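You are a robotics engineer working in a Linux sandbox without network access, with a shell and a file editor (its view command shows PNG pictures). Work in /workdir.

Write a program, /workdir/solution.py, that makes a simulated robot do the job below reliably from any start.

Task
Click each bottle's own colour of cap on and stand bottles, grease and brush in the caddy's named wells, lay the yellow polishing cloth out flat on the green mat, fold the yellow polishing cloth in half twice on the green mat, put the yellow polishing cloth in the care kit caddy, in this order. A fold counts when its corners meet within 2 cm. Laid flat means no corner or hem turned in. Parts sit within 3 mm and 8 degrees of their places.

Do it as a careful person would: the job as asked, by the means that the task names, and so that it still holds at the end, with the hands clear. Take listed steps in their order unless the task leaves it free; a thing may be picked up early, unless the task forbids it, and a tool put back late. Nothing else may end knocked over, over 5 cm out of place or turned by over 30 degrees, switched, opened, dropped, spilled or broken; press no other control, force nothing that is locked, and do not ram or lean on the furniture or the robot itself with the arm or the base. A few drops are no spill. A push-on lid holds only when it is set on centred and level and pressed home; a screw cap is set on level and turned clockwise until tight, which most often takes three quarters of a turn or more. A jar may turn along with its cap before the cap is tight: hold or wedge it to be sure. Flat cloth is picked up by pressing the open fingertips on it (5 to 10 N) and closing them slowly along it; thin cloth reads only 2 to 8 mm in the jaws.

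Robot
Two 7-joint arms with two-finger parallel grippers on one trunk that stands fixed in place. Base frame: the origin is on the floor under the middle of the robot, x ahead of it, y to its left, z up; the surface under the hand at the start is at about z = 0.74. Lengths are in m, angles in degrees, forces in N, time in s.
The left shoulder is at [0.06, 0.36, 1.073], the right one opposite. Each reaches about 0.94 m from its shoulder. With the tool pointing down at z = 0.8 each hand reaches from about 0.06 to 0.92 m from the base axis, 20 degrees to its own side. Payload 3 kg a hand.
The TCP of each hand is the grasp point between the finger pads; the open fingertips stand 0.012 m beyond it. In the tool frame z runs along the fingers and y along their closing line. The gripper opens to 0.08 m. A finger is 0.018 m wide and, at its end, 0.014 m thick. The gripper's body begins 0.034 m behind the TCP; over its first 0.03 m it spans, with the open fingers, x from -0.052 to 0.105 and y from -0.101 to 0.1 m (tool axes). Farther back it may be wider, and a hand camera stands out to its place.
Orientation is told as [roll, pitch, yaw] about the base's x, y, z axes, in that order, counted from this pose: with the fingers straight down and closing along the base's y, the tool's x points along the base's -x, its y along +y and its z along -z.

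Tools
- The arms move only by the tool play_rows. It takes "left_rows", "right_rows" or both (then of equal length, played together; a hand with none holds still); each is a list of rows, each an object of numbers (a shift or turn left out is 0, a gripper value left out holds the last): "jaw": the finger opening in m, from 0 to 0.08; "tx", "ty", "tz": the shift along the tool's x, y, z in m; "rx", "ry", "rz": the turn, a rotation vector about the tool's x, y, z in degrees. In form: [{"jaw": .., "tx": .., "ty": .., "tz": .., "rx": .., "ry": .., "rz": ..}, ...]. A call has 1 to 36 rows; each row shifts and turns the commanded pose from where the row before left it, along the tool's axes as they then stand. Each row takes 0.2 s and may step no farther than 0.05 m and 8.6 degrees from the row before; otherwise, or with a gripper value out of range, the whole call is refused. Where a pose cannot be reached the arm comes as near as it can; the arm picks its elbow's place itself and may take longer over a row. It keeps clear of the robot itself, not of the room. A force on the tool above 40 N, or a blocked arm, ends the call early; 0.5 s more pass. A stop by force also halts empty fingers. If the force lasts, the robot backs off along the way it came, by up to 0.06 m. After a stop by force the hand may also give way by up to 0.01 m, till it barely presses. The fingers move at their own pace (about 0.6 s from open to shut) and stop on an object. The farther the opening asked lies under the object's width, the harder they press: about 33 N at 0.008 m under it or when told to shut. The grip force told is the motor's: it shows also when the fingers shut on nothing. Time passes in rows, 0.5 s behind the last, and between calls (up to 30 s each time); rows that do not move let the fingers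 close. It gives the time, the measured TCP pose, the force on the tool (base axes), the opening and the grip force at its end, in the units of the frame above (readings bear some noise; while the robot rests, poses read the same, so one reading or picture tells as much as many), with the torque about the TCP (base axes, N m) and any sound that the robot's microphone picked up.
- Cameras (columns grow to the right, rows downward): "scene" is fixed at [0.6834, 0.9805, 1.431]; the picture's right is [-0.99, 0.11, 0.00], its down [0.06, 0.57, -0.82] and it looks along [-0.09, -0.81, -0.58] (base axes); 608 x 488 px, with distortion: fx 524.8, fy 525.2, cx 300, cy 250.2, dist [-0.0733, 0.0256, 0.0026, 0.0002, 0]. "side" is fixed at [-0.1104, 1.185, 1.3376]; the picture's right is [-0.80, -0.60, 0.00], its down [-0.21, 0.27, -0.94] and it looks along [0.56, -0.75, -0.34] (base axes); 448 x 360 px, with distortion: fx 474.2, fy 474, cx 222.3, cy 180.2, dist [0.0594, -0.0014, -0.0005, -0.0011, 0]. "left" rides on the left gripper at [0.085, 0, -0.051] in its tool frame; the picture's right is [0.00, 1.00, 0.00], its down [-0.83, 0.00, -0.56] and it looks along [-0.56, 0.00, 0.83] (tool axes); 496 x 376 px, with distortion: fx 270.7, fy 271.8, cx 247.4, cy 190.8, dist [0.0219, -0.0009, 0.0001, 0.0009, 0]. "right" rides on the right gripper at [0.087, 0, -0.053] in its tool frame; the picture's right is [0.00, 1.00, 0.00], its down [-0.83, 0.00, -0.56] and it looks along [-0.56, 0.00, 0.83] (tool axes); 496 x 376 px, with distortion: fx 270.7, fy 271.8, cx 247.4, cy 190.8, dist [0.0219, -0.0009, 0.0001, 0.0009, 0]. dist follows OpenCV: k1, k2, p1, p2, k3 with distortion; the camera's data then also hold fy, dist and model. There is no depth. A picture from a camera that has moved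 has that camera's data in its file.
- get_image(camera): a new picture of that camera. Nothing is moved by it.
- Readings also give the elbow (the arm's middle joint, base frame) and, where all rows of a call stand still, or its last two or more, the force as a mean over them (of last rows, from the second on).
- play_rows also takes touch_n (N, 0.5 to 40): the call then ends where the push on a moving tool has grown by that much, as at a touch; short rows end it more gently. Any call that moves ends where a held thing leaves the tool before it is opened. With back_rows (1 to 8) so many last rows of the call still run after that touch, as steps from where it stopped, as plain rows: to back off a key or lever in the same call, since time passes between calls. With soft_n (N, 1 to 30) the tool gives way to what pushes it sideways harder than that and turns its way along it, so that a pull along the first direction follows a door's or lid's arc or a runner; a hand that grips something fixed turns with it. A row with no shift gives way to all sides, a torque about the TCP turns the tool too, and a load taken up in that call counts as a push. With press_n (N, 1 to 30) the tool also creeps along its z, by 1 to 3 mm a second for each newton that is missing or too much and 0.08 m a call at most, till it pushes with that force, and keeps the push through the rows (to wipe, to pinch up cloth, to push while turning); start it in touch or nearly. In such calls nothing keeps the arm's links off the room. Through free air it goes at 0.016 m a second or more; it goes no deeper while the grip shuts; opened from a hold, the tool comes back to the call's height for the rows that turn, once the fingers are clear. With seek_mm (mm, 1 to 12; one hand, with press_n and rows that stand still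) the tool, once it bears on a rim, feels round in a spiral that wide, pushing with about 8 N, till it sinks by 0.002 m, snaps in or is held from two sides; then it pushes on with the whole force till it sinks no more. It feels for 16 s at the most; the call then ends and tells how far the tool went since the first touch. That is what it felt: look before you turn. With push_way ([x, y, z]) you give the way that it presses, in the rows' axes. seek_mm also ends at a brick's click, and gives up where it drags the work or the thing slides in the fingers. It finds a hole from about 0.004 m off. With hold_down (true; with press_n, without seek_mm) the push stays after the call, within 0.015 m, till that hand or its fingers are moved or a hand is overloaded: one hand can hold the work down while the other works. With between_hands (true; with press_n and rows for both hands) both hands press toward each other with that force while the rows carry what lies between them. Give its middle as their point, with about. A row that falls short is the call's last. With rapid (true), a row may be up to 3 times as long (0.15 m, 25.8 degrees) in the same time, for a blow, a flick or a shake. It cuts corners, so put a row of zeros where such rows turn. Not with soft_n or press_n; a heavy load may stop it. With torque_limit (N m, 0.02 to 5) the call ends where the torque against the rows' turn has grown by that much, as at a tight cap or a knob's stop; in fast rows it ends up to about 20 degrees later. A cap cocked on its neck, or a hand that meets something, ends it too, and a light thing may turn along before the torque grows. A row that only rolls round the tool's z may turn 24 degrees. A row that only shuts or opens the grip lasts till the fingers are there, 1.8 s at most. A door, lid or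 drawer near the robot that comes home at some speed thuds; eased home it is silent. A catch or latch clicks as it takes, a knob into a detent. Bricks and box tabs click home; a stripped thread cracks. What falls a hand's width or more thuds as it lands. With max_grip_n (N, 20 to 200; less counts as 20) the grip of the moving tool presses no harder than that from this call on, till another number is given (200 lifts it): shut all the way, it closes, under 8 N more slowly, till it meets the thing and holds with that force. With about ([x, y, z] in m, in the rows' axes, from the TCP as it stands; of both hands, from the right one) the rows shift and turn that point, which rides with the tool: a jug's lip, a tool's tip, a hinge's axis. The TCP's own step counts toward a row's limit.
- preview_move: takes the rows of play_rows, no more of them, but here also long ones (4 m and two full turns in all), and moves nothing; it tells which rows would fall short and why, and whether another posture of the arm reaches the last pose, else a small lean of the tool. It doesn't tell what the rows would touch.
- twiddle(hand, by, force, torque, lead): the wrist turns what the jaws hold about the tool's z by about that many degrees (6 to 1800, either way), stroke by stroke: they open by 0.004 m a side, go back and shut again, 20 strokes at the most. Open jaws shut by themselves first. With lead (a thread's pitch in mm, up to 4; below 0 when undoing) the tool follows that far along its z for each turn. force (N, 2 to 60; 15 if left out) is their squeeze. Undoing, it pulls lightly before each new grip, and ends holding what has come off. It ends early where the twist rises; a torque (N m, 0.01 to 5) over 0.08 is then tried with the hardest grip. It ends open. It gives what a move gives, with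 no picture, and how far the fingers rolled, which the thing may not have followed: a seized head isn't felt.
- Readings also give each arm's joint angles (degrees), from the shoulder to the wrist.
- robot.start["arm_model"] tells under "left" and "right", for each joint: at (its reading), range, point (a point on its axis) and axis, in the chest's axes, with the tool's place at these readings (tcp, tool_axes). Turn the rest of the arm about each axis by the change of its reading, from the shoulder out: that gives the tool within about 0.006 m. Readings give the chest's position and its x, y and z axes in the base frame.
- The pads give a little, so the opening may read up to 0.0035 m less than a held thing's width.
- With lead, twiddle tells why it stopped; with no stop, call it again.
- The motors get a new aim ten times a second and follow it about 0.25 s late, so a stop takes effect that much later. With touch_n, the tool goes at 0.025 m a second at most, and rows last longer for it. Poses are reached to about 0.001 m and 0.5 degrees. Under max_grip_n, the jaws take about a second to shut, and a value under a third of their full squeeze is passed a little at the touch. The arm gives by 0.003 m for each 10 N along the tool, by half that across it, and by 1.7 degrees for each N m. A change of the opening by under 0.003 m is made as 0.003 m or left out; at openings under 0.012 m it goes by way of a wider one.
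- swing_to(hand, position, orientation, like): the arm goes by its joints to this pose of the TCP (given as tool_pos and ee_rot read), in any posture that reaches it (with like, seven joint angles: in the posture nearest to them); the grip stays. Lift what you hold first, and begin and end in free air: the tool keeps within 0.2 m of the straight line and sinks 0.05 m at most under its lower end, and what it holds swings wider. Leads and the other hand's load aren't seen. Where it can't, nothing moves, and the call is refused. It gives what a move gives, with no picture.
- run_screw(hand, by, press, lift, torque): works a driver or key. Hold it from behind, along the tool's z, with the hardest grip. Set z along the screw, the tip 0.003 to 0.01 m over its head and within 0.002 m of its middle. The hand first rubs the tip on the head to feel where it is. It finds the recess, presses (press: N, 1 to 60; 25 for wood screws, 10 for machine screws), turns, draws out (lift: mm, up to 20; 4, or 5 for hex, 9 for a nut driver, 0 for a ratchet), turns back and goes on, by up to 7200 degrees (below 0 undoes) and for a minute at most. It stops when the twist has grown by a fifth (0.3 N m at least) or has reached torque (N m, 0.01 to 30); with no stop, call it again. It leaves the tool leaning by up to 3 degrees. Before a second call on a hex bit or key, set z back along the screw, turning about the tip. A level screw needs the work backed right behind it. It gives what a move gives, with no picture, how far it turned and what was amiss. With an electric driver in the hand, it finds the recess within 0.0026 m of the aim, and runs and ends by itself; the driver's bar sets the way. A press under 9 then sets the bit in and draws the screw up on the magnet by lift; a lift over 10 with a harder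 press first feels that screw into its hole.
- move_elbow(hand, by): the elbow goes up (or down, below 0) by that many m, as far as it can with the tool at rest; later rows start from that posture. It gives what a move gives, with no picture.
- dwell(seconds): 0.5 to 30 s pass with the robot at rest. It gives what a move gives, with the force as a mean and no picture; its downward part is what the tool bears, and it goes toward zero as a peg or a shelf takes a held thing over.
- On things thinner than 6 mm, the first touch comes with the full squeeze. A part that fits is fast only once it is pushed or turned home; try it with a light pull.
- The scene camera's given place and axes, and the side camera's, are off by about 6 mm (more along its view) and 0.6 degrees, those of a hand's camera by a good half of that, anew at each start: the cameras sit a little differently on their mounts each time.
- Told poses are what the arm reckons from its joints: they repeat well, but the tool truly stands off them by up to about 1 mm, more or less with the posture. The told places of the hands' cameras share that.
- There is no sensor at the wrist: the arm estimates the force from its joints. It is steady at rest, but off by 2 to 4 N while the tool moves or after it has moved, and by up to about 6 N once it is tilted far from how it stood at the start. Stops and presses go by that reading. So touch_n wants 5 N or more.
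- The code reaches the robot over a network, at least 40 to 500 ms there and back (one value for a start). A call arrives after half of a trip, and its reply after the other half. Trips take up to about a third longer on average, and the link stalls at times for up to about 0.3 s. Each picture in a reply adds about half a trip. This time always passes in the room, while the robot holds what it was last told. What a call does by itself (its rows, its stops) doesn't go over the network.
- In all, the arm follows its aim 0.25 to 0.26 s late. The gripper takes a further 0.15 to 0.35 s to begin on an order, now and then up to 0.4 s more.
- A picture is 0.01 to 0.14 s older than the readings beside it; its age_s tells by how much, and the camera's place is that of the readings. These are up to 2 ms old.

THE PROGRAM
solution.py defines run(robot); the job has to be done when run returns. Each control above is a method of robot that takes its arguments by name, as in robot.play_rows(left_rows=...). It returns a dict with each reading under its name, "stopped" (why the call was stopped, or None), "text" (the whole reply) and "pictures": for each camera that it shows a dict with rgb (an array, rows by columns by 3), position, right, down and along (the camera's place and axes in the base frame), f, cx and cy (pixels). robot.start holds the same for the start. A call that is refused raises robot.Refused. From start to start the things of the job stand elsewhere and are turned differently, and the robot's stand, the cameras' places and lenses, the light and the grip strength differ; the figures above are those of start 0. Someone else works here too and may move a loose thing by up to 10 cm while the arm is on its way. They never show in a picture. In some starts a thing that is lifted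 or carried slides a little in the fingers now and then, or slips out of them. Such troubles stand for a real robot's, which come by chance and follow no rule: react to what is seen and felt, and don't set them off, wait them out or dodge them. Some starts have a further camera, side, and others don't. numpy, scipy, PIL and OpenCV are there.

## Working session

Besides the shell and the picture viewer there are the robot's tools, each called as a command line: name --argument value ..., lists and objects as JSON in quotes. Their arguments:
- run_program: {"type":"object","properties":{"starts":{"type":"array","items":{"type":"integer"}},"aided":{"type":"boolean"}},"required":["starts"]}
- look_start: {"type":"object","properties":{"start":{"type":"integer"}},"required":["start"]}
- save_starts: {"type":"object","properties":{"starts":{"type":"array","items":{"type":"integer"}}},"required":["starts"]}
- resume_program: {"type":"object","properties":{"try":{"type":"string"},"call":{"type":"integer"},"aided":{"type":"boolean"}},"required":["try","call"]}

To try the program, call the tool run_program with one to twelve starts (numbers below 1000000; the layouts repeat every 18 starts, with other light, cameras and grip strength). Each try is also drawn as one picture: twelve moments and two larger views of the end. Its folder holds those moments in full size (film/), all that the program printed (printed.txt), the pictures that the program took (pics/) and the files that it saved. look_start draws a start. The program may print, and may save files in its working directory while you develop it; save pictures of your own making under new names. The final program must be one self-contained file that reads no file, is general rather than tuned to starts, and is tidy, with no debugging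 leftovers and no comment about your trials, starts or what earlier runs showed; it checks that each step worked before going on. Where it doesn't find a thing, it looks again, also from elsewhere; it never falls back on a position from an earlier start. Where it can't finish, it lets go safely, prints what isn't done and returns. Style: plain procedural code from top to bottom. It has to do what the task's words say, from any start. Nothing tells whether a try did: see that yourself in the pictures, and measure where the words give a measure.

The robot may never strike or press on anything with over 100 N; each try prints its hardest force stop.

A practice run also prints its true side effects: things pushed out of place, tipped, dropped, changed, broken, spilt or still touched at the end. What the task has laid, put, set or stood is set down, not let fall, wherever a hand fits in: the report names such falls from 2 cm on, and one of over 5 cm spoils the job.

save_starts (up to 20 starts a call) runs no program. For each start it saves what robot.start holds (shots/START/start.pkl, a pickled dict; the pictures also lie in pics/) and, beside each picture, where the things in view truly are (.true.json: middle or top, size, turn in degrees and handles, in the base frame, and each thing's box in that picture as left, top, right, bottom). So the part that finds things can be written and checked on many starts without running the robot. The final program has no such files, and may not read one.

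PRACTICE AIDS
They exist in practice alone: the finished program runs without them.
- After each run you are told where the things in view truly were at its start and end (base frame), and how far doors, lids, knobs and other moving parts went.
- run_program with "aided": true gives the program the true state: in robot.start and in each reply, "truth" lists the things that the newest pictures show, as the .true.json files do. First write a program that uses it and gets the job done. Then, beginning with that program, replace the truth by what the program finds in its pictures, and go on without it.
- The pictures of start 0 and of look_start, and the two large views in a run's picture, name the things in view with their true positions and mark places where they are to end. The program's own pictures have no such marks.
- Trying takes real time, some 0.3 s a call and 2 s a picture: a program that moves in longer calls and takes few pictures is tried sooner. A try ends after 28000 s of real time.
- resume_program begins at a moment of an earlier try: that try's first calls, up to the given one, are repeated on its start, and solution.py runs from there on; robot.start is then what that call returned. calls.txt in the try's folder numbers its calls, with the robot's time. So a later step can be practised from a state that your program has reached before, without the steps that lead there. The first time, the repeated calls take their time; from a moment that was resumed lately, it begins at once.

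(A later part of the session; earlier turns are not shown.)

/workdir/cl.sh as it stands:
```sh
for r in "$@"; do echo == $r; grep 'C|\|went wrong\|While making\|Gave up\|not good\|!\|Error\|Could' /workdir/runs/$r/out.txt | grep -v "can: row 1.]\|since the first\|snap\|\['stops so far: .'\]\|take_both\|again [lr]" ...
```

run_program --starts '[18,19,20,21,22,23,24,25,26,27,28,31]' --aided true

```text
start 18: the program ran to its end; ended at 1053 s after 481 calls; force stops 0; side effects: polish cloth is still touched; picture: runs/069_start18/film.png
truly, at the start (base frame, m): oil bottle middle [0.67, 0.079, 0.784], turned -101.0 degrees; wash bottle middle [0.637, 0.018, 0.789], turned -35.0 degrees; grease tub middle [0.605, 0.12, 0.759], turned -133.0 degrees; chain brush middle [0.541, 0.165, 0.758], turned -118.0 degrees; bottle cap middle [0.451, 0.236, 0.75], turned 122.0 degrees; bottle cap middle [0.406, 0.271, 0.75], turned 111.0 degrees; yellow polishing cloth middle [0.589, -0.128, 0.756], its own corners [[0.588, -0.158, 0.741], [0.513, -0.096, 0.741], [0.575, -0.187, 0.772], [0.7, -0.217, 0.741]], 27% lying open; green mat top [0.709, 0.38, 0.742], turned 135.0 degrees; care kit caddy top [0.377, 0.121, 0.744], turned -135.0 degrees; care kit caddy middle [0.408, 0.09, 0.751], turned -135.0 degrees; orange t-shirt middle [0.799, 0.089, 0.762], its own corners (two of the hem, then the upper outer ends) [[0.818, 0.141, 0.743], [0.8, 0.082, 0.742], [0.732, 0.11, 0.741], [0.911, 0.039, 0.741]], the middle of its top edge [0.792, 0.032, 0.742], 22% lying open
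truly, at the end (base frame, m): oil bottle middle [0.524, 0.071, 0.788], turned -91.0 degrees; wash bottle middle [0.493, 0.04, 0.793], turned -24.0 degrees; grease tub middle [0.459, 0.007, 0.763], turned -134.0 degrees; chain brush middle [0.429, -0.026, 0.762], turned -134.0 degrees; bottle cap middle [0.524, 0.071, 0.826], turned 90.0 degrees; bottle cap middle [0.493, 0.04, 0.836], turned 101.0 degrees; yellow polishing cloth middle [0.564, 0.203, 0.749], its own corners [[0.675, 0.126, 0.747], [0.512, 0.335, 0.743], [0.497, 0.3, 0.743], [0.676, 0.138, 0.745]], 33% lying open; green mat top [0.709, 0.38, 0.742], turned 135.0 degrees; care kit caddy top [0.377, 0.121, 0.744], turned -135.0 degrees; orange t-shirt middle [0.799, 0.089, 0.762], its own corners (two of the hem, then the upper outer ends) [[0.818, 0.142, 0.743], [0.8, 0.082, 0.742], [0.732, 0.11, 0.741], [0.911, 0.039, 0.741]], the middle of its top edge [0.792, 0.032, 0.742], 22% lying open; care kit caddy middle [0.408, 0.09, 0.751], turned -135.0 degrees
 step(*arguments)
  File "solution.py", line 1626, in cloth_step
    cloth = see_cloth(0.3 if len(world['spines']) == 2 else 0.4)
  File "solution.py", line 1792, in see_cloth
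    if readings['t']>TMAX: raise SystemError('time')
                           ^^^^^^^^^^^^^^^^^^^^^^^^^
SystemError: time

start 19: the program ran to its end; ended at 153 s after 89 calls; force stops 0; side effects: none; picture: runs/069_start19/film.png
truly, at the start (base frame, m): oil bottle middle [0.608, 0.11, 0.784], turned -133.0 degrees; wash bottle middle [0.654, 0.0, 0.789], turned 94.0 degrees; grease tub middle [0.544, 0.149, 0.759], turned -122.0 degrees; chain brush middle [0.477, 0.229, 0.758], turned -60.0 degrees; bottle cap middle [0.408, 0.288, 0.75], turned -146.0 degrees; bottle cap middle [0.438, 0.323, 0.75], turned 42.0 degrees; yellow polishing cloth middle [0.632, -0.114, 0.755], its own corners [[0.617, -0.138, 0.741], [0.556, -0.068, 0.741], [0.617, -0.172, 0.759], [0.7, -0.228, 0.741]], 28% lying open; green mat top [0.709, 0.38, 0.742], turned 135.0 degrees; care kit caddy top [0.377, 0.121, 0.744], turned -135.0 degrees; care kit caddy middle [0.408, 0.09, 0.751], turned -135.0 degrees; orange t-shirt middle [0.799, 0.089, 0.762], its own corners (two of the hem, then the upper outer ends) [[0.818, 0.141, 0.743], [0.8, 0.082, 0.742], [0.732, 0.11, 0.741], [0.911, 0.039, 0.741]], the middle of its top edge [0.792, 0.032, 0.742], 22% lying open
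truly, at the end (base frame, m): oil bottle middle [0.607, 0.11, 0.784], turned -133.0 degrees; wash bottle middle [0.655, -0.001, 0.789], turned 94.0 degrees; grease tub middle [0.544, 0.149, 0.759], turned -122.0 degrees; chain brush middle [0.403, 0.143, 0.754], turned 86.0 degrees; bottle cap middle [0.607, 0.11, 0.822], turned -176.0 degrees; bottle cap middle [0.655, -0.001, 0.832], turned 42.0 degrees; yellow polishing cloth middle [0.632, -0.114, 0.755], its own corners [[0.617, -0.138, 0.741], [0.556, -0.068, 0.741], [0.617, -0.172, 0.759], [0.7, -0.228, 0.741]], 28% lying open; green mat top [0.709, 0.38, 0.742], turned 135.0 degrees; care kit caddy top [0.377, 0.121, 0.744], turned -135.0 degrees; care kit caddy middle [0.408, 0.09, 0.751], turned -135.0 degrees; orange t-shirt middle [0.799, 0.089, 0.762], its own corners (two of the hem, then the upper outer ends) [[0.818, 0.141, 0.743], [0.8, 0.082, 0.742], [0.732, 0.11, 0.741], [0.911, 0.039, 0.741]], the middle of its top edge [0.792, 0.032, 0.742], 22% lying open

start 20: the program ran to its end; ended at 1063 s after 468 calls; force stops 0; side effects: none; picture: runs/069_start20/film.png
truly, at the start (base frame, m): oil bottle middle [0.584, 0.092, 0.784], turned 117.0 degrees; wash bottle middle [0.718, -0.047, 0.789], turned -63.0 degrees; grease tub middle [0.553, 0.138, 0.759], turned -136.0 degrees; chain brush middle [0.521, 0.214, 0.758], turned -149.0 degrees; bottle cap middle [0.453, 0.256, 0.75], turned -6.0 degrees; bottle cap middle [0.428, 0.301, 0.75], turned 95.0 degrees; yellow polishing cloth middle [0.664, -0.158, 0.754], its own corners [[0.65, -0.181, 0.741], [0.594, -0.101, 0.741], [0.666, -0.245, 0.763], [0.742, -0.27, 0.741]], 28% lying open; green mat top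 [0.709, 0.38, 0.742], turned 135.0 degrees; care kit caddy top [0.377, 0.121, 0.744], turned -135.0 degrees; care kit caddy middle [0.408, 0.09, 0.751], turned -135.0 degrees; orange t-shirt middle [0.799, 0.089, 0.762], its own corners (two of the hem, then the upper outer ends) [[0.818, 0.141, 0.743], [0.8, 0.082, 0.742], [0.732, 0.11, 0.741], [0.911, 0.039, 0.741]], the middle of its top edge [0.792, 0.032, 0.742], 22% lying open
truly, at the end (base frame, m): oil bottle middle [0.524, 0.07, 0.788], turned -173.0 degrees; wash bottle middle [0.494, 0.04, 0.793], turned -43.0 degrees; grease tub middle [0.461, 0.006, 0.763], turned -136.0 degrees; chain brush middle [0.43, -0.026, 0.762], turned -135.0 degrees; bottle cap middle [0.524, 0.07, 0.826], turned 54.0 degrees; bottle cap middle [0.494, 0.04, 0.836], turned 94.0 degrees; yellow polishing cloth middle [0.672, 0.328, 0.744], its own corners [[0.719, 0.514, 0.744], [0.487, 0.371, 0.747], [0.633, 0.139, 0.746], [0.853, 0.284, 0.748]], 98% lying open; green mat top [0.709, 0.38, 0.742], turned 135.0 degrees; care kit caddy top [0.377, 0.121, 0.744], turned -135.0 degrees; orange t-shirt middle [0.799, 0.089, 0.762], its own corners (two of the hem, then the upper outer ends) [[0.818, 0.141, 0.743], [0.8, 0.082, 0.742], [0.732, 0.11, 0.741], [0.911, 0.039, 0.741]], the middle of its top edge [0.792, 0.032, 0.742], 22% lying open
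 step(*arguments)
  File "solution.py", line 1626, in cloth_step
    cloth = see_cloth(0.3 if len(world['spines']) == 2 else 0.4)
  File "solution.py", line 1792, in see_cloth
    if readings['t']>TMAX: raise SystemError('time')
                           ^^^^^^^^^^^^^^^^^^^^^^^^^
SystemError: time

start 21: the program ran to its end; ended at 512 s after 239 calls; force stops 0; side effects: none; picture: runs/069_start21/film.png
truly, at the start (base frame, m): oil bottle middle [0.531, 0.209, 0.784], turned 16.0 degrees; wash bottle middle [0.45, 0.25, 0.789], turned 35.0 degrees; grease tub middle [0.587, 0.103, 0.759], turned -133.0 degrees; chain brush middle [0.779, -0.045, 0.758], turned 76.0 degrees; bottle cap middle [0.342, 0.255, 0.75], turned -21.0 degrees; bottle cap middle [0.563, 0.165, 0.75], turned 30.0 degrees; yellow polishing cloth middle [0.571, -0.099, 0.755], its own corners [[0.567, -0.127, 0.741], [0.505, -0.051, 0.741], [0.522, -0.148, 0.746], [0.665, -0.21, 0.741]], 29% lying open; green mat top [0.709, 0.38, 0.742], turned 135.0 degrees; care kit caddy top [0.377, 0.121, 0.744], turned -135.0 degrees; orange t-shirt middle [0.799, 0.089, 0.762], its own corners (two of the hem, then the upper outer ends) [[0.818, 0.141, 0.743], [0.8, 0.082, 0.742], [0.732, 0.11, 0.741], [0.911, 0.039, 0.741]], the middle of its top edge [0.792, 0.032, 0.742], 22% lying open; care kit caddy middle [0.408, 0.09, 0.751], turned -135.0 degrees
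truly, at the end (base frame, m): oil bottle middle [0.532, 0.333, 0.786], turned 26.0 degrees; wash bottle middle [0.63, 0.005, 0.789], turned 51.0 degrees; grease tub middle [0.461, 0.008, 0.763], turned -123.0 degrees; chain brush middle [0.429, -0.025, 0.762], turned 46.0 degrees; bottle cap middle [0.532, 0.333, 0.824], turned -91.0 degrees; bottle cap middle [0.63, 0.005, 0.832], turned 34.0 degrees; yellow polishing cloth middle [0.571, -0.099, 0.755], its own corners [[0.567, -0.127, 0.741], [0.505, -0.051, 0.741], [0.522, -0.148, 0.746], [0.665, -0.21, 0.741]], 29% lying open; green mat top [0.709, 0.38, 0.742], turned 135.0 degrees; care kit caddy top [0.377, 0.122, 0.744], turned -135.0 degrees; orange t-shirt middle [0.799, 0.089, 0.762], its own corners (two of the hem, then the upper outer ends) [[0.818, 0.141, 0.743], [0.8, 0.082, 0.742], [0.732, 0.11, 0.741], [0.911, 0.039, 0.741]], the middle of its top edge [0.792, 0.032, 0.742], 22% lying open; care kit caddy middle [0.408, 0.091, 0.751], turned -135.0 degrees

start 22: the program ran to its end; ended at 1108 s after 481 calls; force stops 0; side effects: none; picture: runs/069_start22/film.png
truly, at the start (base frame, m): oil bottle middle [0.797, -0.101, 0.784], turned -41.0 degrees; wash bottle middle [0.719, 0.009, 0.789], turned 12.0 degrees; grease tub middle [0.65, 0.063, 0.759], turned -115.0 degrees; chain brush middle [0.55, 0.169, 0.758], turned -133.0 degrees; bottle cap middle [0.602, 0.113, 0.75], turned -6.0 degrees; bottle cap middle [0.472, 0.238, 0.75], turned 24.0 degrees; yellow polishing cloth middle [0.673, -0.162, 0.756], its own corners [[0.66, -0.191, 0.741], [0.603, -0.105, 0.741], [0.601, -0.195, 0.776], [0.763, -0.276, 0.744]], 27% lying open; green mat top [0.78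, 0.309, 0.742], turned 135.0 degrees; care kit caddy top [0.448, 0.05, 0.744], turned -135.0 degrees; care kit caddy middle [0.479, 0.019, 0.751], turned -135.0 degrees; orange t-shirt middle [0.87, 0.019, 0.762], its own corners (two of the hem, then the upper outer ends) [[0.889, 0.071, 0.743], [0.871, 0.012, 0.742], [0.803, 0.039, 0.741], [0.982, -0.032, 0.741]], the middle of its top edge [0.862, -0.038, 0.742], 22% lying open
truly, at the end (base frame, m): oil bottle middle [0.596, -0.001, 0.788], turned -21.0 degrees; wash bottle middle [0.565, -0.031, 0.793], turned 24.0 degrees; grease tub middle [0.533, -0.064, 0.763], turned -76.0 degrees; chain brush middle [0.502, -0.096, 0.762], turned -134.0 degrees; bottle cap middle [0.596, -0.001, 0.826], turned 34.0 degrees; bottle cap middle [0.565, -0.031, 0.836], turned 25.0 degrees; yellow polishing cloth middle [0.745, 0.249, 0.744], its own corners [[0.768, 0.441, 0.745], [0.904, 0.271, 0.75], [0.695, 0.093, 0.747], [0.555, 0.263, 0.747]], 91% lying open; green mat top [0.78, 0.309, 0.742], turned 135.0 degrees; care kit caddy top [0.449, 0.05, 0.744], turned -135.0 degrees
 step(*arguments)
  File "solution.py", line 1626, in cloth_step
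    cloth = see_cloth(0.3 if len(world['spines']) == 2 else 0.4)
  File "solution.py", line 1792, in see_cloth
    if readings['t']>TMAX: raise SystemError('time')
                           ^^^^^^^^^^^^^^^^^^^^^^^^^
SystemError: time

start 23: the program ran to its end; ended at 524 s after 249 calls; force stops 0; side effects: none; picture: runs/069_start23/film.png
truly, at the start (base frame, m): oil bottle middle [0.792, -0.112, 0.784], turned 151.0 degrees; wash bottle middle [0.719, -0.002, 0.789], turned -125.0 degrees; grease tub middle [0.67, 0.052, 0.759], turned 162.0 degrees; chain brush middle [0.538, 0.155, 0.758], turned 69.0 degrees; bottle cap middle [0.607, 0.096, 0.75], turned -160.0 degrees; bottle cap middle [0.498, 0.224, 0.75], turned -37.0 degrees; yellow polishing cloth middle [0.684, -0.206, 0.755], its own corners [[0.655, -0.229, 0.744], [0.608, -0.153, 0.741], [0.663, -0.26, 0.748], [0.766, -0.321, 0.741]], 26% lying open; green mat top [0.78, 0.309, 0.742], turned 135.0 degrees; care kit caddy top [0.448, 0.05, 0.744], turned -135.0 degrees; care kit caddy middle [0.479, 0.019, 0.751], turned -135.0 degrees; orange t-shirt middle [0.87, 0.019, 0.762], its own corners (two of the hem, then the upper outer ends) [[0.889, 0.071, 0.743], [0.871, 0.012, 0.742], [0.803, 0.039, 0.741], [0.982, -0.032, 0.741]], the middle of its top edge [0.862, -0.038, 0.742], 22% lying open
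truly, at the end (base frame, m): oil bottle middle [0.596, -0.001, 0.788], turned -179.0 degrees; wash bottle middle [0.565, -0.031, 0.793], turned -125.0 degrees; grease tub middle [0.53, -0.065, 0.763], turned 161.0 degrees; chain brush middle [0.5, -0.095, 0.762], turned 45.0 degrees; bottle cap middle [0.596, -0.001, 0.826], turned -130.0 degrees; bottle cap middle [0.565, -0.031, 0.836], turned -87.0 degrees; yellow polishing cloth middle [0.635, 0.178, 0.746], its own corners [[0.741, 0.033, 0.747], [0.642, 0.237, 0.743], [0.488, 0.273, 0.743], [0.527, 0.171, 0.742]], 45% lying open; green mat top [0.78, 0.309, 0.742], turned 135.0 degrees; care kit caddy top [0.448, 0.05, 0.744], turned -135.0 degrees; orange t-shirt middle [0.87, 0.019, 0.762], its own corners (two of the hem, then the upper outer ends) [[0.889, 0.071, 0.743], [0.871, 0.012, 0.742], [0.803, 0.039, 0.741], [0.982, -0.032, 0.741]], the middle of its top edge [0.862, -0.038, 0.742], 22% lying open; care kit caddy middle [0.479, 0.019, 0.751], turned -135.0 degrees

start 24: the program ran to its end; ended at 1082 s after 442 calls; force stops 0; side effects: none; picture: runs/069_start24/film.png
truly, at the start (base frame, m): oil bottle middle [0.664, 0.022, 0.784], turned 11.0 degrees; wash bottle middle [0.75, -0.044, 0.789], turned 21.0 degrees; grease tub middle [0.636, 0.086, 0.759], turned -133.0 degrees; chain brush middle [0.582, 0.144, 0.758], turned -174.0 degrees; bottle cap middle [0.518, 0.196, 0.75], turned -165.0 degrees; bottle cap middle [0.418, 0.189, 0.75], turned 37.0 degrees; yellow polishing cloth middle [0.642, -0.204, 0.756], its own corners [[0.623, -0.229, 0.741], [0.576, -0.149, 0.741], [0.638, -0.253, 0.779], [0.732, -0.318, 0.741]], 28% lying open; green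 mat top [0.78, 0.309, 0.742], turned 135.0 degrees; care kit caddy top [0.448, 0.05, 0.744], turned -135.0 degrees; care kit caddy middle [0.479, 0.019, 0.751], turned -135.0 degrees
truly, at the end (base frame, m): oil bottle middle [0.596, 0.0, 0.788], turned 21.0 degrees; wash bottle middle [0.564, -0.031, 0.793], turned 31.0 degrees; grease tub middle [0.53, -0.064, 0.763], turned -174.0 degrees; chain brush middle [0.498, -0.096, 0.762], turned -135.0 degrees; bottle cap middle [0.596, 0.0, 0.826], turned -155.0 degrees; bottle cap middle [0.564, -0.031, 0.836], turned -63.0 degrees; yellow polishing cloth middle [0.735, 0.236, 0.744], its own corners [[0.707, 0.097, 0.747], [0.562, 0.259, 0.75], [0.748, 0.428, 0.743], [0.895, 0.256, 0.761]], 86% lying open; green mat top [0.78, 0.309, 0.742], turned 135.0 degrees; care kit caddy top [0.448, 0.05, 0.744], turned -135.0 degrees; orange t-shirt middle [0.87, 0.019, 0.762], its own corners (two of the hem, then the upper outer ends) [[0.889, 0.071, 0.743], [0.871, 0.012, 0.742], [0.803, 0.039, 0.741], [0.982, -0.032, 0.741]], the middle of its top edge [0.862, -0.038, 0.742], 22% lying open; care kit caddy middle [0.479, 0.019, 0.751], turned -135.0 degrees
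 step(*arguments)
  File "solution.py", line 1626, in cloth_step
    cloth = see_cloth(0.3 if len(world['spines']) == 2 else 0.4)
  File "solution.py", line 1792, in see_cloth
    if readings['t']>TMAX: raise SystemError('time')
                           ^^^^^^^^^^^^^^^^^^^^^^^^^
SystemError: time

start 25: the program ran to its end; ended at 518 s after 278 calls; force stops 0; side effects: none; picture: runs/069_start25/film.png
truly, at the start (base frame, m): oil bottle middle [0.652, 0.134, 0.784], turned 133.0 degrees; wash bottle middle [0.695, 0.043, 0.789], turned 23.0 degrees; grease tub middle [0.584, 0.177, 0.759], turned -141.0 degrees; chain brush middle [0.506, 0.232, 0.758], turned -135.0 degrees; bottle cap middle [0.546, 0.283, 0.75], turned -92.0 degrees; bottle cap middle [0.485, 0.319, 0.75], turned -60.0 degrees; yellow polishing cloth middle [0.647, -0.129, 0.755], its own corners [[0.639, -0.154, 0.741], [0.584, -0.071, 0.741], [0.601, -0.197, 0.752], [0.744, -0.243, 0.741]], 30% lying open; green mat top [0.744, 0.415, 0.742], turned 135.0 degrees; care kit caddy top [0.413, 0.156, 0.744], turned -135.0 degrees; care kit caddy middle [0.443, 0.125, 0.751], turned -135.0 degrees; orange t-shirt middle [0.834, 0.125, 0.762], its own corners (two of the hem, then the upper outer ends) [[0.854, 0.177, 0.743], [0.836, 0.118, 0.742], [0.768, 0.145, 0.741], [0.947, 0.074, 0.741]], the middle of its top edge [0.827, 0.068, 0.742], 22% lying open
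truly, at the end (base frame, m): oil bottle middle [0.56, 0.105, 0.788], turned 133.0 degrees; wash bottle middle [0.529, 0.075, 0.793], turned 33.0 degrees; grease tub middle [0.496, 0.042, 0.763], turned -101.0 degrees; chain brush middle [0.464, 0.009, 0.762], turned -135.0 degrees; bottle cap middle [0.56, 0.105, 0.826], turned -102.0 degrees; bottle cap middle [0.529, 0.075, 0.836], turned -50.0 degrees; yellow polishing cloth middle [0.581, 0.238, 0.745], its own corners [[0.502, 0.285, 0.746], [0.698, 0.139, 0.761], [0.705, 0.324, 0.743], [0.434, 0.348, 0.744]], 57% lying open; green mat top [0.744, 0.415, 0.742], turned 135.0 degrees; care kit caddy top [0.413, 0.156, 0.744], turned -135.0 degrees; orange t-shirt middle [0.834, 0.125, 0.762], its own corners (two of the hem, then the upper outer ends) [[0.854, 0.177, 0.743], [0.836, 0.118, 0.742], [0.768, 0.145, 0.741], [0.947, 0.074, 0.741]], the middle of its top edge [0.827, 0.068, 0.742], 22% lying open; care kit caddy middle [0.443, 0.125, 0.751], turned -135.0 degrees

start 26: the program ran to its end; ended at 1062 s after 459 calls; force stops 0; side effects: none; picture: runs/069_start26/film.png
truly, at the start (base frame, m): oil bottle middle [0.642, 0.052, 0.784], turned -144.0 degrees; wash bottle middle [0.589, -0.037, 0.789], turned 43.0 degrees; grease tub middle [0.595, 0.087, 0.759], turned 49.0 degrees; chain brush middle [0.538, 0.159, 0.758], turned 99.0 degrees; bottle cap middle [0.506, 0.215, 0.75], turned -51.0 degrees; bottle cap middle [0.685, -0.041, 0.75], turned -105.0 degrees; yellow polishing cloth middle [0.689, -0.172, 0.754], its own corners [[0.671, -0.208, 0.741], [0.602, -0.151, 0.742], [0.738, -0.158, 0.76], [0.832, -0.204, 0.741]], 23% lying open; green mat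 top [0.744, 0.345, 0.742], turned 135.0 degrees; care kit caddy top [0.413, 0.085, 0.744], turned -135.0 degrees; care kit caddy middle [0.443, 0.054, 0.751], turned -135.0 degrees; orange t-shirt middle [0.834, 0.054, 0.762], its own corners (two of the hem, then the upper outer ends) [[0.854, 0.106, 0.743], [0.836, 0.047, 0.742], [0.768, 0.075, 0.741], [0.947, 0.004, 0.741]], the middle of its top edge [0.827, -0.003, 0.742], 22% lying open
truly, at the end (base frame, m): oil bottle middle [0.56, 0.035, 0.788], turned -84.0 degrees; wash bottle middle [0.53, 0.004, 0.793], turned 44.0 degrees; grease tub middle [0.496, -0.028, 0.763], turned 49.0 degrees; chain brush middle [0.464, -0.061, 0.762], turned 45.0 degrees; bottle cap middle [0.56, 0.035, 0.826], turned 10.0 degrees; bottle cap middle [0.53, 0.004, 0.836], turned -105.0 degrees; yellow polishing cloth middle [0.695, 0.267, 0.744], its own corners [[0.505, 0.267, 0.743], [0.709, 0.455, 0.746], [0.85, 0.305, 0.744], [0.654, 0.117, 0.746]], 85% lying open; green mat top [0.744, 0.345, 0.742], turned 135.0 degrees; care kit caddy top [0.413, 0.085, 0.744], turned -135.0 degrees; orange t-shirt middle [0.834, 0.054, 0.762], its own corners (two of the hem, then the upper outer ends) [[0.854, 0.106, 0.743], [0.836, 0.047, 0.742], [0.768, 0.075, 0.741], [0.947, 0.004, 0.741]], the middle of its top edge [0.827, -0.003, 0.742], 22% lying open
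 step(*arguments)
  File "solution.py", line 1626, in cloth_step
    cloth = see_cloth(0.3 if len(world['spines']) == 2 else 0.4)
  File "solution.py", line 1792, in see_cloth
    if readings['t']>TMAX: raise SystemError('time')
                           ^^^^^^^^^^^^^^^^^^^^^^^^^
SystemError: time

start 27: the program ran to its end; ended at 1060 s after 436 calls; force stops 0; side effects: none; picture: runs/069_start27/film.png
truly, at the start (base frame, m): oil bottle middle [0.638, 0.045, 0.784], turned -149.0 degrees; wash bottle middle [0.67, -0.01, 0.789], turned 141.0 degrees; grease tub middle [0.559, 0.144, 0.759], turned -133.0 degrees; chain brush middle [0.502, 0.206, 0.758], turned -125.0 degrees; bottle cap middle [0.429, 0.244, 0.75], turned -125.0 degrees; bottle cap middle [0.448, 0.289, 0.75], turned 98.0 degrees; yellow polishing cloth middle [0.673, -0.14, 0.756], its own corners [[0.665, -0.172, 0.743], [0.608, -0.092, 0.741], [0.655, -0.192, 0.755], [0.769, -0.245, 0.741]], 27% lying open; green mat top [0.744, 0.345, 0.742], turned 135.0 degrees; care kit caddy top [0.413, 0.085, 0.744], turned -135.0 degrees; care kit caddy middle [0.443, 0.054, 0.751], turned -135.0 degrees; orange t-shirt middle [0.834, 0.054, 0.762], its own corners (two of the hem, then the upper outer ends) [[0.854, 0.106, 0.743], [0.836, 0.047, 0.742], [0.768, 0.075, 0.741], [0.947, 0.004, 0.741]], the middle of its top edge [0.827, -0.003, 0.742], 22% lying open
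truly, at the end (base frame, m): oil bottle middle [0.56, 0.035, 0.788], turned -153.0 degrees; wash bottle middle [0.528, 0.004, 0.793], turned 172.0 degrees; grease tub middle [0.496, -0.029, 0.763], turned -100.0 degrees; chain brush middle [0.465, -0.06, 0.762], turned -135.0 degrees; bottle cap middle [0.56, 0.035, 0.826], turned -80.0 degrees; bottle cap middle [0.528, 0.004, 0.836], turned 138.0 degrees; yellow polishing cloth middle [0.692, 0.278, 0.744], its own corners [[0.693, 0.473, 0.744], [0.505, 0.272, 0.743], [0.692, 0.091, 0.76], [0.871, 0.286, 0.756]], 96% lying open; green mat top [0.744, 0.345, 0.742], turned 135.0 degrees; care kit caddy top [0.413, 0.085, 0.744], turned -135.0 degrees; orange t-shirt middle [0.834, 0.054, 0.762], its own corners (two of the hem, then the upper outer ends) [[0.854, 0.106, 0.743], [0.836, 0.047, 0.742], [0.768, 0.075, 0.741], [0.947, 0.004, 0.741]], the middle of its top edge [0.827, -0.003, 0.742], 22% lying open
 step(*arguments)
  File "solution.py", line 1626, in cloth_step
    cloth = see_cloth(0.3 if len(world['spines']) == 2 else 0.4)
  File "solution.py", line 1792, in see_cloth
    if readings['t']>TMAX: raise SystemError('time')
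                           ^^^^^^^^^^^^^^^^^^^^^^^^^
SystemError: time

start 28: the program ran to its end; ended at 1102 s after 485 calls; force stops 0; side effects: none; picture: runs/069_start28/film.png
truly, at the start (base frame, m): oil bottle middle [0.734, 0.008, 0.784], turned -174.0 degrees; wash bottle middle [0.757, -0.062, 0.789], turned -47.0 degrees; grease tub middle [0.537, 0.142, 0.759], turned 44.0 degrees; chain brush middle [0.639, -0.057, 0.758], turned 139.0 degrees; bottle cap middle [0.598, 0.125, 0.75], turned 86.0 degrees; bottle cap middle [0.5, 0.235, 0.75], turned -71.0 degrees; yellow polishing cloth middle [0.672, -0.214, 0.757], its own corners [[0.653, -0.246, 0.741], [0.596, -0.171, 0.741], [0.606, -0.268, 0.791], [0.78, -0.315, 0.741]], 30% lying open; green mat top [0.78, 0.309, 0.742], turned 135.0 degrees; care kit caddy top [0.448, 0.05, 0.744], turned -135.0 degrees; care kit caddy middle [0.479, 0.019, 0.751], turned -135.0 degrees
truly, at the end (base frame, m): oil bottle middle [0.594, 0.0, 0.788], turned -164.0 degrees; wash bottle middle [0.565, -0.031, 0.793], turned -36.0 degrees; grease tub middle [0.532, -0.064, 0.763], turned 34.0 degrees; chain brush middle [0.5, -0.095, 0.762], turned 45.0 degrees; bottle cap middle [0.594, 0.0, 0.826], turned 95.0 degrees; bottle cap middle [0.565, -0.031, 0.836], turned -109.0 degrees; yellow polishing cloth middle [0.74, 0.247, 0.744], its own corners [[0.703, 0.082, 0.749], [0.9, 0.267, 0.747], [0.753, 0.441, 0.746], [0.55, 0.252, 0.747]], 91% lying open; green mat top [0.78, 0.309, 0.742], turned 135.0 degrees; care kit caddy top [0.448, 0.05, 0.744], turned -135.0 degrees; orange t-shirt middle [0.87, 0.019, 0.762], its own corners (two of the hem, then the upper outer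 ends) [[0.889, 0.071, 0.743], [0.871, 0.012, 0.742], [0.803, 0.039, 0.741], [0.982, -0.032, 0.741]], the middle of its top edge [0.862, -0.038, 0.742], 22% lying open; care kit caddy middle [0.479, 0.019, 0.751], turned -135.0 degrees
 step(*arguments)
  File "solution.py", line 1626, in cloth_step
    cloth = see_cloth(0.3 if len(world['spines']) == 2 else 0.4)
  File "solution.py", line 1792, in see_cloth
    if readings['t']>TMAX: raise SystemError('time')
                           ^^^^^^^^^^^^^^^^^^^^^^^^^
SystemError: time

start 31: the program ran to its end; ended at 755 s after 336 calls; force stops 0; side effects: polish cloth on the floor; picture: runs/069_start31/film.png
truly, at the start (base frame, m): oil bottle middle [0.501, -0.307, 0.784], turned -174.0 degrees; wash bottle middle [0.473, -0.364, 0.789], turned -130.0 degrees; grease tub middle [0.489, -0.241, 0.759], turned -170.0 degrees; chain brush middle [0.474, -0.086, 0.758], turned 170.0 degrees; bottle cap middle [0.519, -0.046, 0.75], turned -172.0 degrees; bottle cap middle [0.519, -0.176, 0.75], turned 72.0 degrees; yellow polishing cloth middle [0.362, -0.442, 0.755], its own corners [[0.345, -0.456, 0.741], [0.361, -0.363, 0.741], [0.28, -0.47, 0.767], [0.361, -0.592, 0.741]], 29% lying open; green mat top [0.77, -0.182, 0.742], turned 90.0 degrees; care kit caddy top [0.352, -0.131, 0.744], turned -180.0 degrees; orange t-shirt middle [0.628, -0.452, 0.762], its own corners (two of the hem, then the upper outer ends) [[0.679, -0.428, 0.743], [0.624, -0.458, 0.742], [0.596, -0.39, 0.741], [0.672, -0.567, 0.741]], the middle of its top edge [0.583, -0.487, 0.742], 22% lying open; care kit caddy middle [0.352, -0.175, 0.751], turned -180.0 degrees
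truly, at the end (base frame, m): oil bottle middle [0.42, -0.271, 0.788], turned 176.0 degrees; wash bottle middle [0.377, -0.271, 0.793], turned -120.0 degrees; grease tub middle [0.331, -0.271, 0.763], turned -130.0 degrees; chain brush middle [0.284, -0.271, 0.762], turned -180.0 degrees; bottle cap middle [0.42, -0.271, 0.826], turned 158.0 degrees; bottle cap middle [0.377, -0.271, 0.836], turned 43.0 degrees; yellow polishing cloth middle [0.678, 0.048, 0.008], its own corners [[0.649, 0.189, 0.001], [0.81, -0.016, 0.005], [0.656, -0.082, 0.004], [0.513, 0.052, 0.001]], 60% lying open; green mat top [0.77, -0.182, 0.742], turned 90.0 degrees; care kit caddy top [0.352, -0.131, 0.744], turned -180.0 degrees
```

```bash
cd /workdir; W=135 bash cl.sh 069_start18 069_start20 069_start22 | grep -v "^sweep\|SystemE"
```

```text
== 069_start18
A step went wrong: the grease is not in the fingers.
see #36 t246 open 0.27 area 0.27 179x166 hems 
hem P1 R1
lay_by_corner
pinch #38 r w2.4 c3[-2, -11, 28]
see #39 t286 open 0.74 area 0.64 276x227 hems 
lay_by_side
pinch #41 l w2.0  r w2.4 c3[-2, -12, 26]
see #42 t327 open 0.75 area 0.78 276x255 hems 0.7T
hem P0 R0
pinch #45 l w2.4 c1[13, -5, 26] r w2.4 c2[10, 6, 26]
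see #47 t385 open 0.90 area 0.94 282x253 hems 4.8F 5.0F 0.6T 6.0F 11.4F 6.0T 12.3F 10.1F
hem P1 R1
pinch #50 l w2.0 c0[11, 0, 13] r w2.2 c3[3, 6, 24]
see #52 t449 open 1.00 area 1.05 282x279 min 275 u -218 v -137..142 c1:2/2/1 c2:3/1/1 *c3:21/35/17 *c0:4/10/13 OPEN
smooth_corner
see #54 t466 open 1.00 area 1.06 282x280 min 275 u -219 v -138..142 c1:2/1/1 c2:3/1/1 *c3:3/9/18 *c0:4/10/13 OPEN
fold_once
pinch #57 l w2.4  r w2.4 
see #58 t517 open 0.50 area 0.53 281x144 gaps [2, 13]
fold_twice
pinch #60 l w3.5 
toward 0 first fold faces -45
see #61 t563 open 0.27 area 0.28 146x143 gap 12 top-down [[-4, 4, 7], [-1, -3, 4], [3, -5, 4], [1, 5, 1]]
AGAIN
see #62 t566 open 0.27 area 0.28 147x143 hems 
lay_by_corner
pinch #64 l w0.0 
A step went wrong: the fingers do not hold the cloth.
see #65 t590 open 0.26 area 0.27 146x141 hems 
hem P0 R0
lay_by_corner
pinch #67 l w2.0 
see #68 t630 open 0.47 area 0.49 300x185 hems 
hem P1 R0
lay_by_corner
pinch #70 r w0.0 c2[-1, 11, 13]
A step went wrong: the fingers do not hold the cloth.
see #71 t661 open 0.48 area 0.49 301x181 hems 
hem P1 R2
lay_by_corner
pinch #73 r w2.2 c2[0, 20, 25]
see #74 t703 open 0.54 area 0.43 227x206 hems 
lay_by_side
pinch #76 l w1.5 c1[8, -42, 41] r w2.2 c2[-3, 19, 26]
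see #77 t743 open 0.57 area 0.59 279x226 hems 0.9T
hem P1 R2
pinch #80 l w2.0 c0[12, -1, 12] r w2.4 c1[9, 6, 21]
see #82 t800 open 0.88 area 0.91 277x248 hems 0.4T 14.7F 6.0T 18.0F 10.0F
hem P1 R0
pinch #85 l w2.2 c3[3, -7, 22] r w2.4 c2[10, 0, 13]
see #87 t861 open 1.00 area 1.04 280x279 min 273 u -219 v -141..140 c1:6/5/1 *c2:4/11/14 *c3:18/28/19 c0:3/3/1 OPEN
smooth_corner
see #89 t876 open 1.00 area 1.05 281x278 min 274 u -219 v -142..140 c1:6/4/1 *c2:4/10/14 *c3:4/11/19 c0:3/3/1 OPEN
fold_once
pinch #92 l w2.4  r w2.4 
see #93 t927 open 0.51 area 0.54 280x144 gaps [4, 8]
fold_twice
pinch #95 l w3.5 
toward 180 first fold faces -135
see #96 t976 open 0.26 area 0.28 148x143 gap 16 top-down [[1, 7, 11], [3, -9, 10], [-2, -2, 8], [-1, 4, 1]]
stow_cloth
pinch #99 l w4.2 
see #100 t1012 open 0.33 area 0.36 224x166 gap 158 top-down [[-44, 59, 12], [54, -61, 6], [32, -63, 3], [-42, 65, 1]]
The fold is not good enough; the cloth is spread out again.
lay_by_corner
pinch #102 r w2.0 c0[-3, -9, 30] c3[-2, -8, 25]
== 069_start20
see #32 t236 open 0.28 area 0.28 206x148 hems 
hem P1 R2
lay_by_corner
pinch #34 r w2.3 c2[-26, 9, 13]
see #35 t276 open 0.38 area 0.32 230x172 hems 
lay_by_side
pinch #37 l w3.9 c0[43, 8, 23] r w2.3 c2[-27, 0, 16]
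see #38 t320 open 0.47 area 0.49 342x191 hems 
hem P1 R0
lay_by_corner
pinch #40 l w3.5 c1[5, 7, 24] c3[17, 0, 13]
see #41 t356 open 0.38 area 0.39 226x218 hems 
hem P1 R1
lay_by_corner
pinch #43 l w3.5 
see #44 t395 open 0.33 area 0.34 282x176 hems 
hem P1 R1
lay_by_corner
pinch #46 l w3.5 c1[16, -10, 34] c3[3, -18, 31]
see #47 t430 open 0.34 area 0.35 230x184 hems 
hem P1 R0
lay_by_corner
pinch #49 l w2.0 c0[-10, 25, 13]
see #50 t466 open 0.43 area 0.43 284x209 hems 
hem P1 R1
lay_by_corner
pinch #52 r w0.0 c1[-18, 7, 14] c3[-31, -44, 9]
A step went wrong: the fingers do not hold the cloth.
see #53 t496 open 0.42 area 0.43 282x210 hems 
hem P1 R2
lay_by_corner
pinch #55 r w2.0 c1[-16, -1, 23]
see #56 t532 open 0.51 area 0.43 240x193 hems 
lay_by_side
pinch #58 l w2.3 c0[-37, -1, 22] c2[8, 2, 26] r w2.0 c1[-15, -9, 20]
see #59 t576 open 0.82 area 0.86 264x261 hems 4.6F 2.3T
hem P0 R0
pinch #62 l w2.3 c3[9, -9, 24] r w2.7 c0[0, 9, 26]
! 614.7 ['stopped in row 15 (left hand): the held thing left the tool; the commanded pose is now the measured one']
A step went wrong: stopped in row 15 (left hand): the held thing left the tool; the commanded pose is now the measured one.
see #63 t655 open 0.39 area 0.40 342x134 hems 
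hem P0 R1
lay_by_corner
pinch #65 l w2.3 c3[15, 9, 18]
see #66 t690 open 0.60 area 0.64 282x228 hems 
hem P1 R1
lay_by_corner
pinch #68 r w2.3 c1[12, 13, 18]
see #69 t726 open 0.78 area 0.69 272x243 hems 
lay_by_side
pinch #71 l w3.1 c0[4, 1, 1] r w2.3 c1[12, 13, 18]
see #72 t770 open 0.89 area 0.95 275x270 hems 0.3T 8.9F 16.0F 6.0T 15.8F 10.2F
hem P0 R2
pinch #75 l w2.7 c3[10, -8, 24] r w2.3 c2[12, 5, 26]
see #77 t829 open 0.88 area 0.93 278x250 hems 5.9F 0.7T 14.4F 6.0T 14.7F 10.1F
hem P0 R1
pinch #80 l w2.3 c0[14, -9, 22] r w2.3 c1[15, 11, 21]
see #81 t886 open 0.84 area 0.90 282x251 hems 6.9F 0.8T 4.9F
hem P0 R1
pinch #84 l w2.3 c3[11, -9, 23] r w2.3 c2[14, 5, 25]
see #86 t951 open 0.90 area 0.94 279x252 hems 5.1F 4.9F 0.5T 6.0F 11.4F 6.1T 13.0F 10.1F
hem P1 R1
pinch #89 l w5.9 c0[12, -2, 12] r w0.0 c1[11, 16, 13]
A step went wrong: the fingers do not hold the cloth.
see #91 t1006 open 0.88 area 0.92 280x247 hems 5.5F 13.8F 6.2T 13.8F 10.2F
hem P1 R1
pinch #94 l w2.7 c3[-3, 0, -4] r w2.0 c2[6, 1, 11]
== 069_start22
see #32 t246 open 0.27 area 0.28 217x134 hems 
hem P1 R0
lay_by_corner
pinch #34 r w2.4 c0[-14, -27, 39] c2[28, 0, 9]
see #35 t285 open 0.34 area 0.28 228x153 hems 
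lay_by_side
pinch #37 l w3.5 c0[17, -2, 7] r w2.4 c2[27, 0, 8]
see #38 t331 open 0.39 area 0.42 253x235 hems 
hem P1 R1
lay_by_corner
pinch #40 l w2.4 c1[1, 10, 28]
see #42 t371 open 0.75 area 0.78 277x271 hems 
hem P0 R0
lay_by_corner
pinch #44 r w4.6 c1[-1, 12, 21]
see #45 t412 open 0.58 area 0.50 237x212 hems 
lay_by_side
pinch #47 l w0.0 c0[16, 33, 9] r w4.6 c1[-1, 12, 20]
A step went wrong: the fingers do not hold the cloth.
see #48 t439 open 0.60 area 0.63 256x253 hems 
hem P1 R2
lay_by_corner
pinch #50 r w2.7 c3[1, 14, 26]
see #51 t478 open 0.71 area 0.61 259x231 hems 
lay_by_side
pinch #53 l w2.7 c0[-6, -27, 21] r w2.7 c3[1, 15, 25]
see #54 t520 open 0.80 area 0.85 276x258 hems 0.5T
hem P1 R1
pinch #57 l w1.6 c1[-13, -13, 29] r w1.9 c2[11, -1, 15]
see #59 t583 open 0.89 area 0.92 278x258 hems 0.4T 11.6F 6.0T 14.0F 11.1F
hem P0 R0
pinch #62 l w2.7 c0[12, -12, 20] r w2.7 c3[10, 10, 24]
see #64 t647 open 0.90 area 0.93 280x251 hems 0.4T 5.7F 15.0F 6.0T 12.5F 10.1F
hem P0 R0
pinch #67 l w2.4 c1[11, -7, 23] r w2.4 c2[17, 2, 26]
see #69 t712 open 0.91 area 0.94 281x251 hems 5.6F 0.6T 5.9F 12.9F 6.1T 12.3F 10.1F
hem P0 R1
pinch #72 l w2.7 c0[11, -8, 22] r w2.4 c3[11, 11, 22]
see #74 t778 open 0.91 area 0.94 281x253 hems 0.5T 5.1F 12.0F 6.1T 11.8F 10.0F
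hem P0 R0
pinch #77 l w2.4 c1[12, -9, 22] r w2.4 c2[16, 0, 26]
see #79 t844 open 0.90 area 0.94 282x251 hems 6.0F 0.6T 5.2F 13.1F 6.1T 11.9F 10.3F
hem P0 R2
pinch #82 l w2.4 c0[9, -9, 23] r w2.4 c3[14, 11, 20]
see #84 t913 open 0.90 area 0.94 281x253 hems 5.3F 0.6T 5.8F 12.6F 6.1T 12.1F 10.0F
hem P0 R0
pinch #87 l w2.4 c1[11, -8, 23] r w2.4 c2[15, 0, 26]
see #89 t978 open 0.90 area 0.94 282x252 hems 6.3F 0.5T 5.7F 13.8F 6.1T 12.2F 10.3F
hem P0 R0
pinch #92 l w2.7 c0[11, -8, 23] r w2.4 c3[13, 11, 21]
see #94 t1042 open 0.90 area 0.94 283x252 hems 0.7T 4.7F 13.4F 6.2T 11.5F 10.2F
hem P0 R1
pinch #97 l w2.4 c1[9, -8, 23] r w2.4 c2[14, 0, 26]
```

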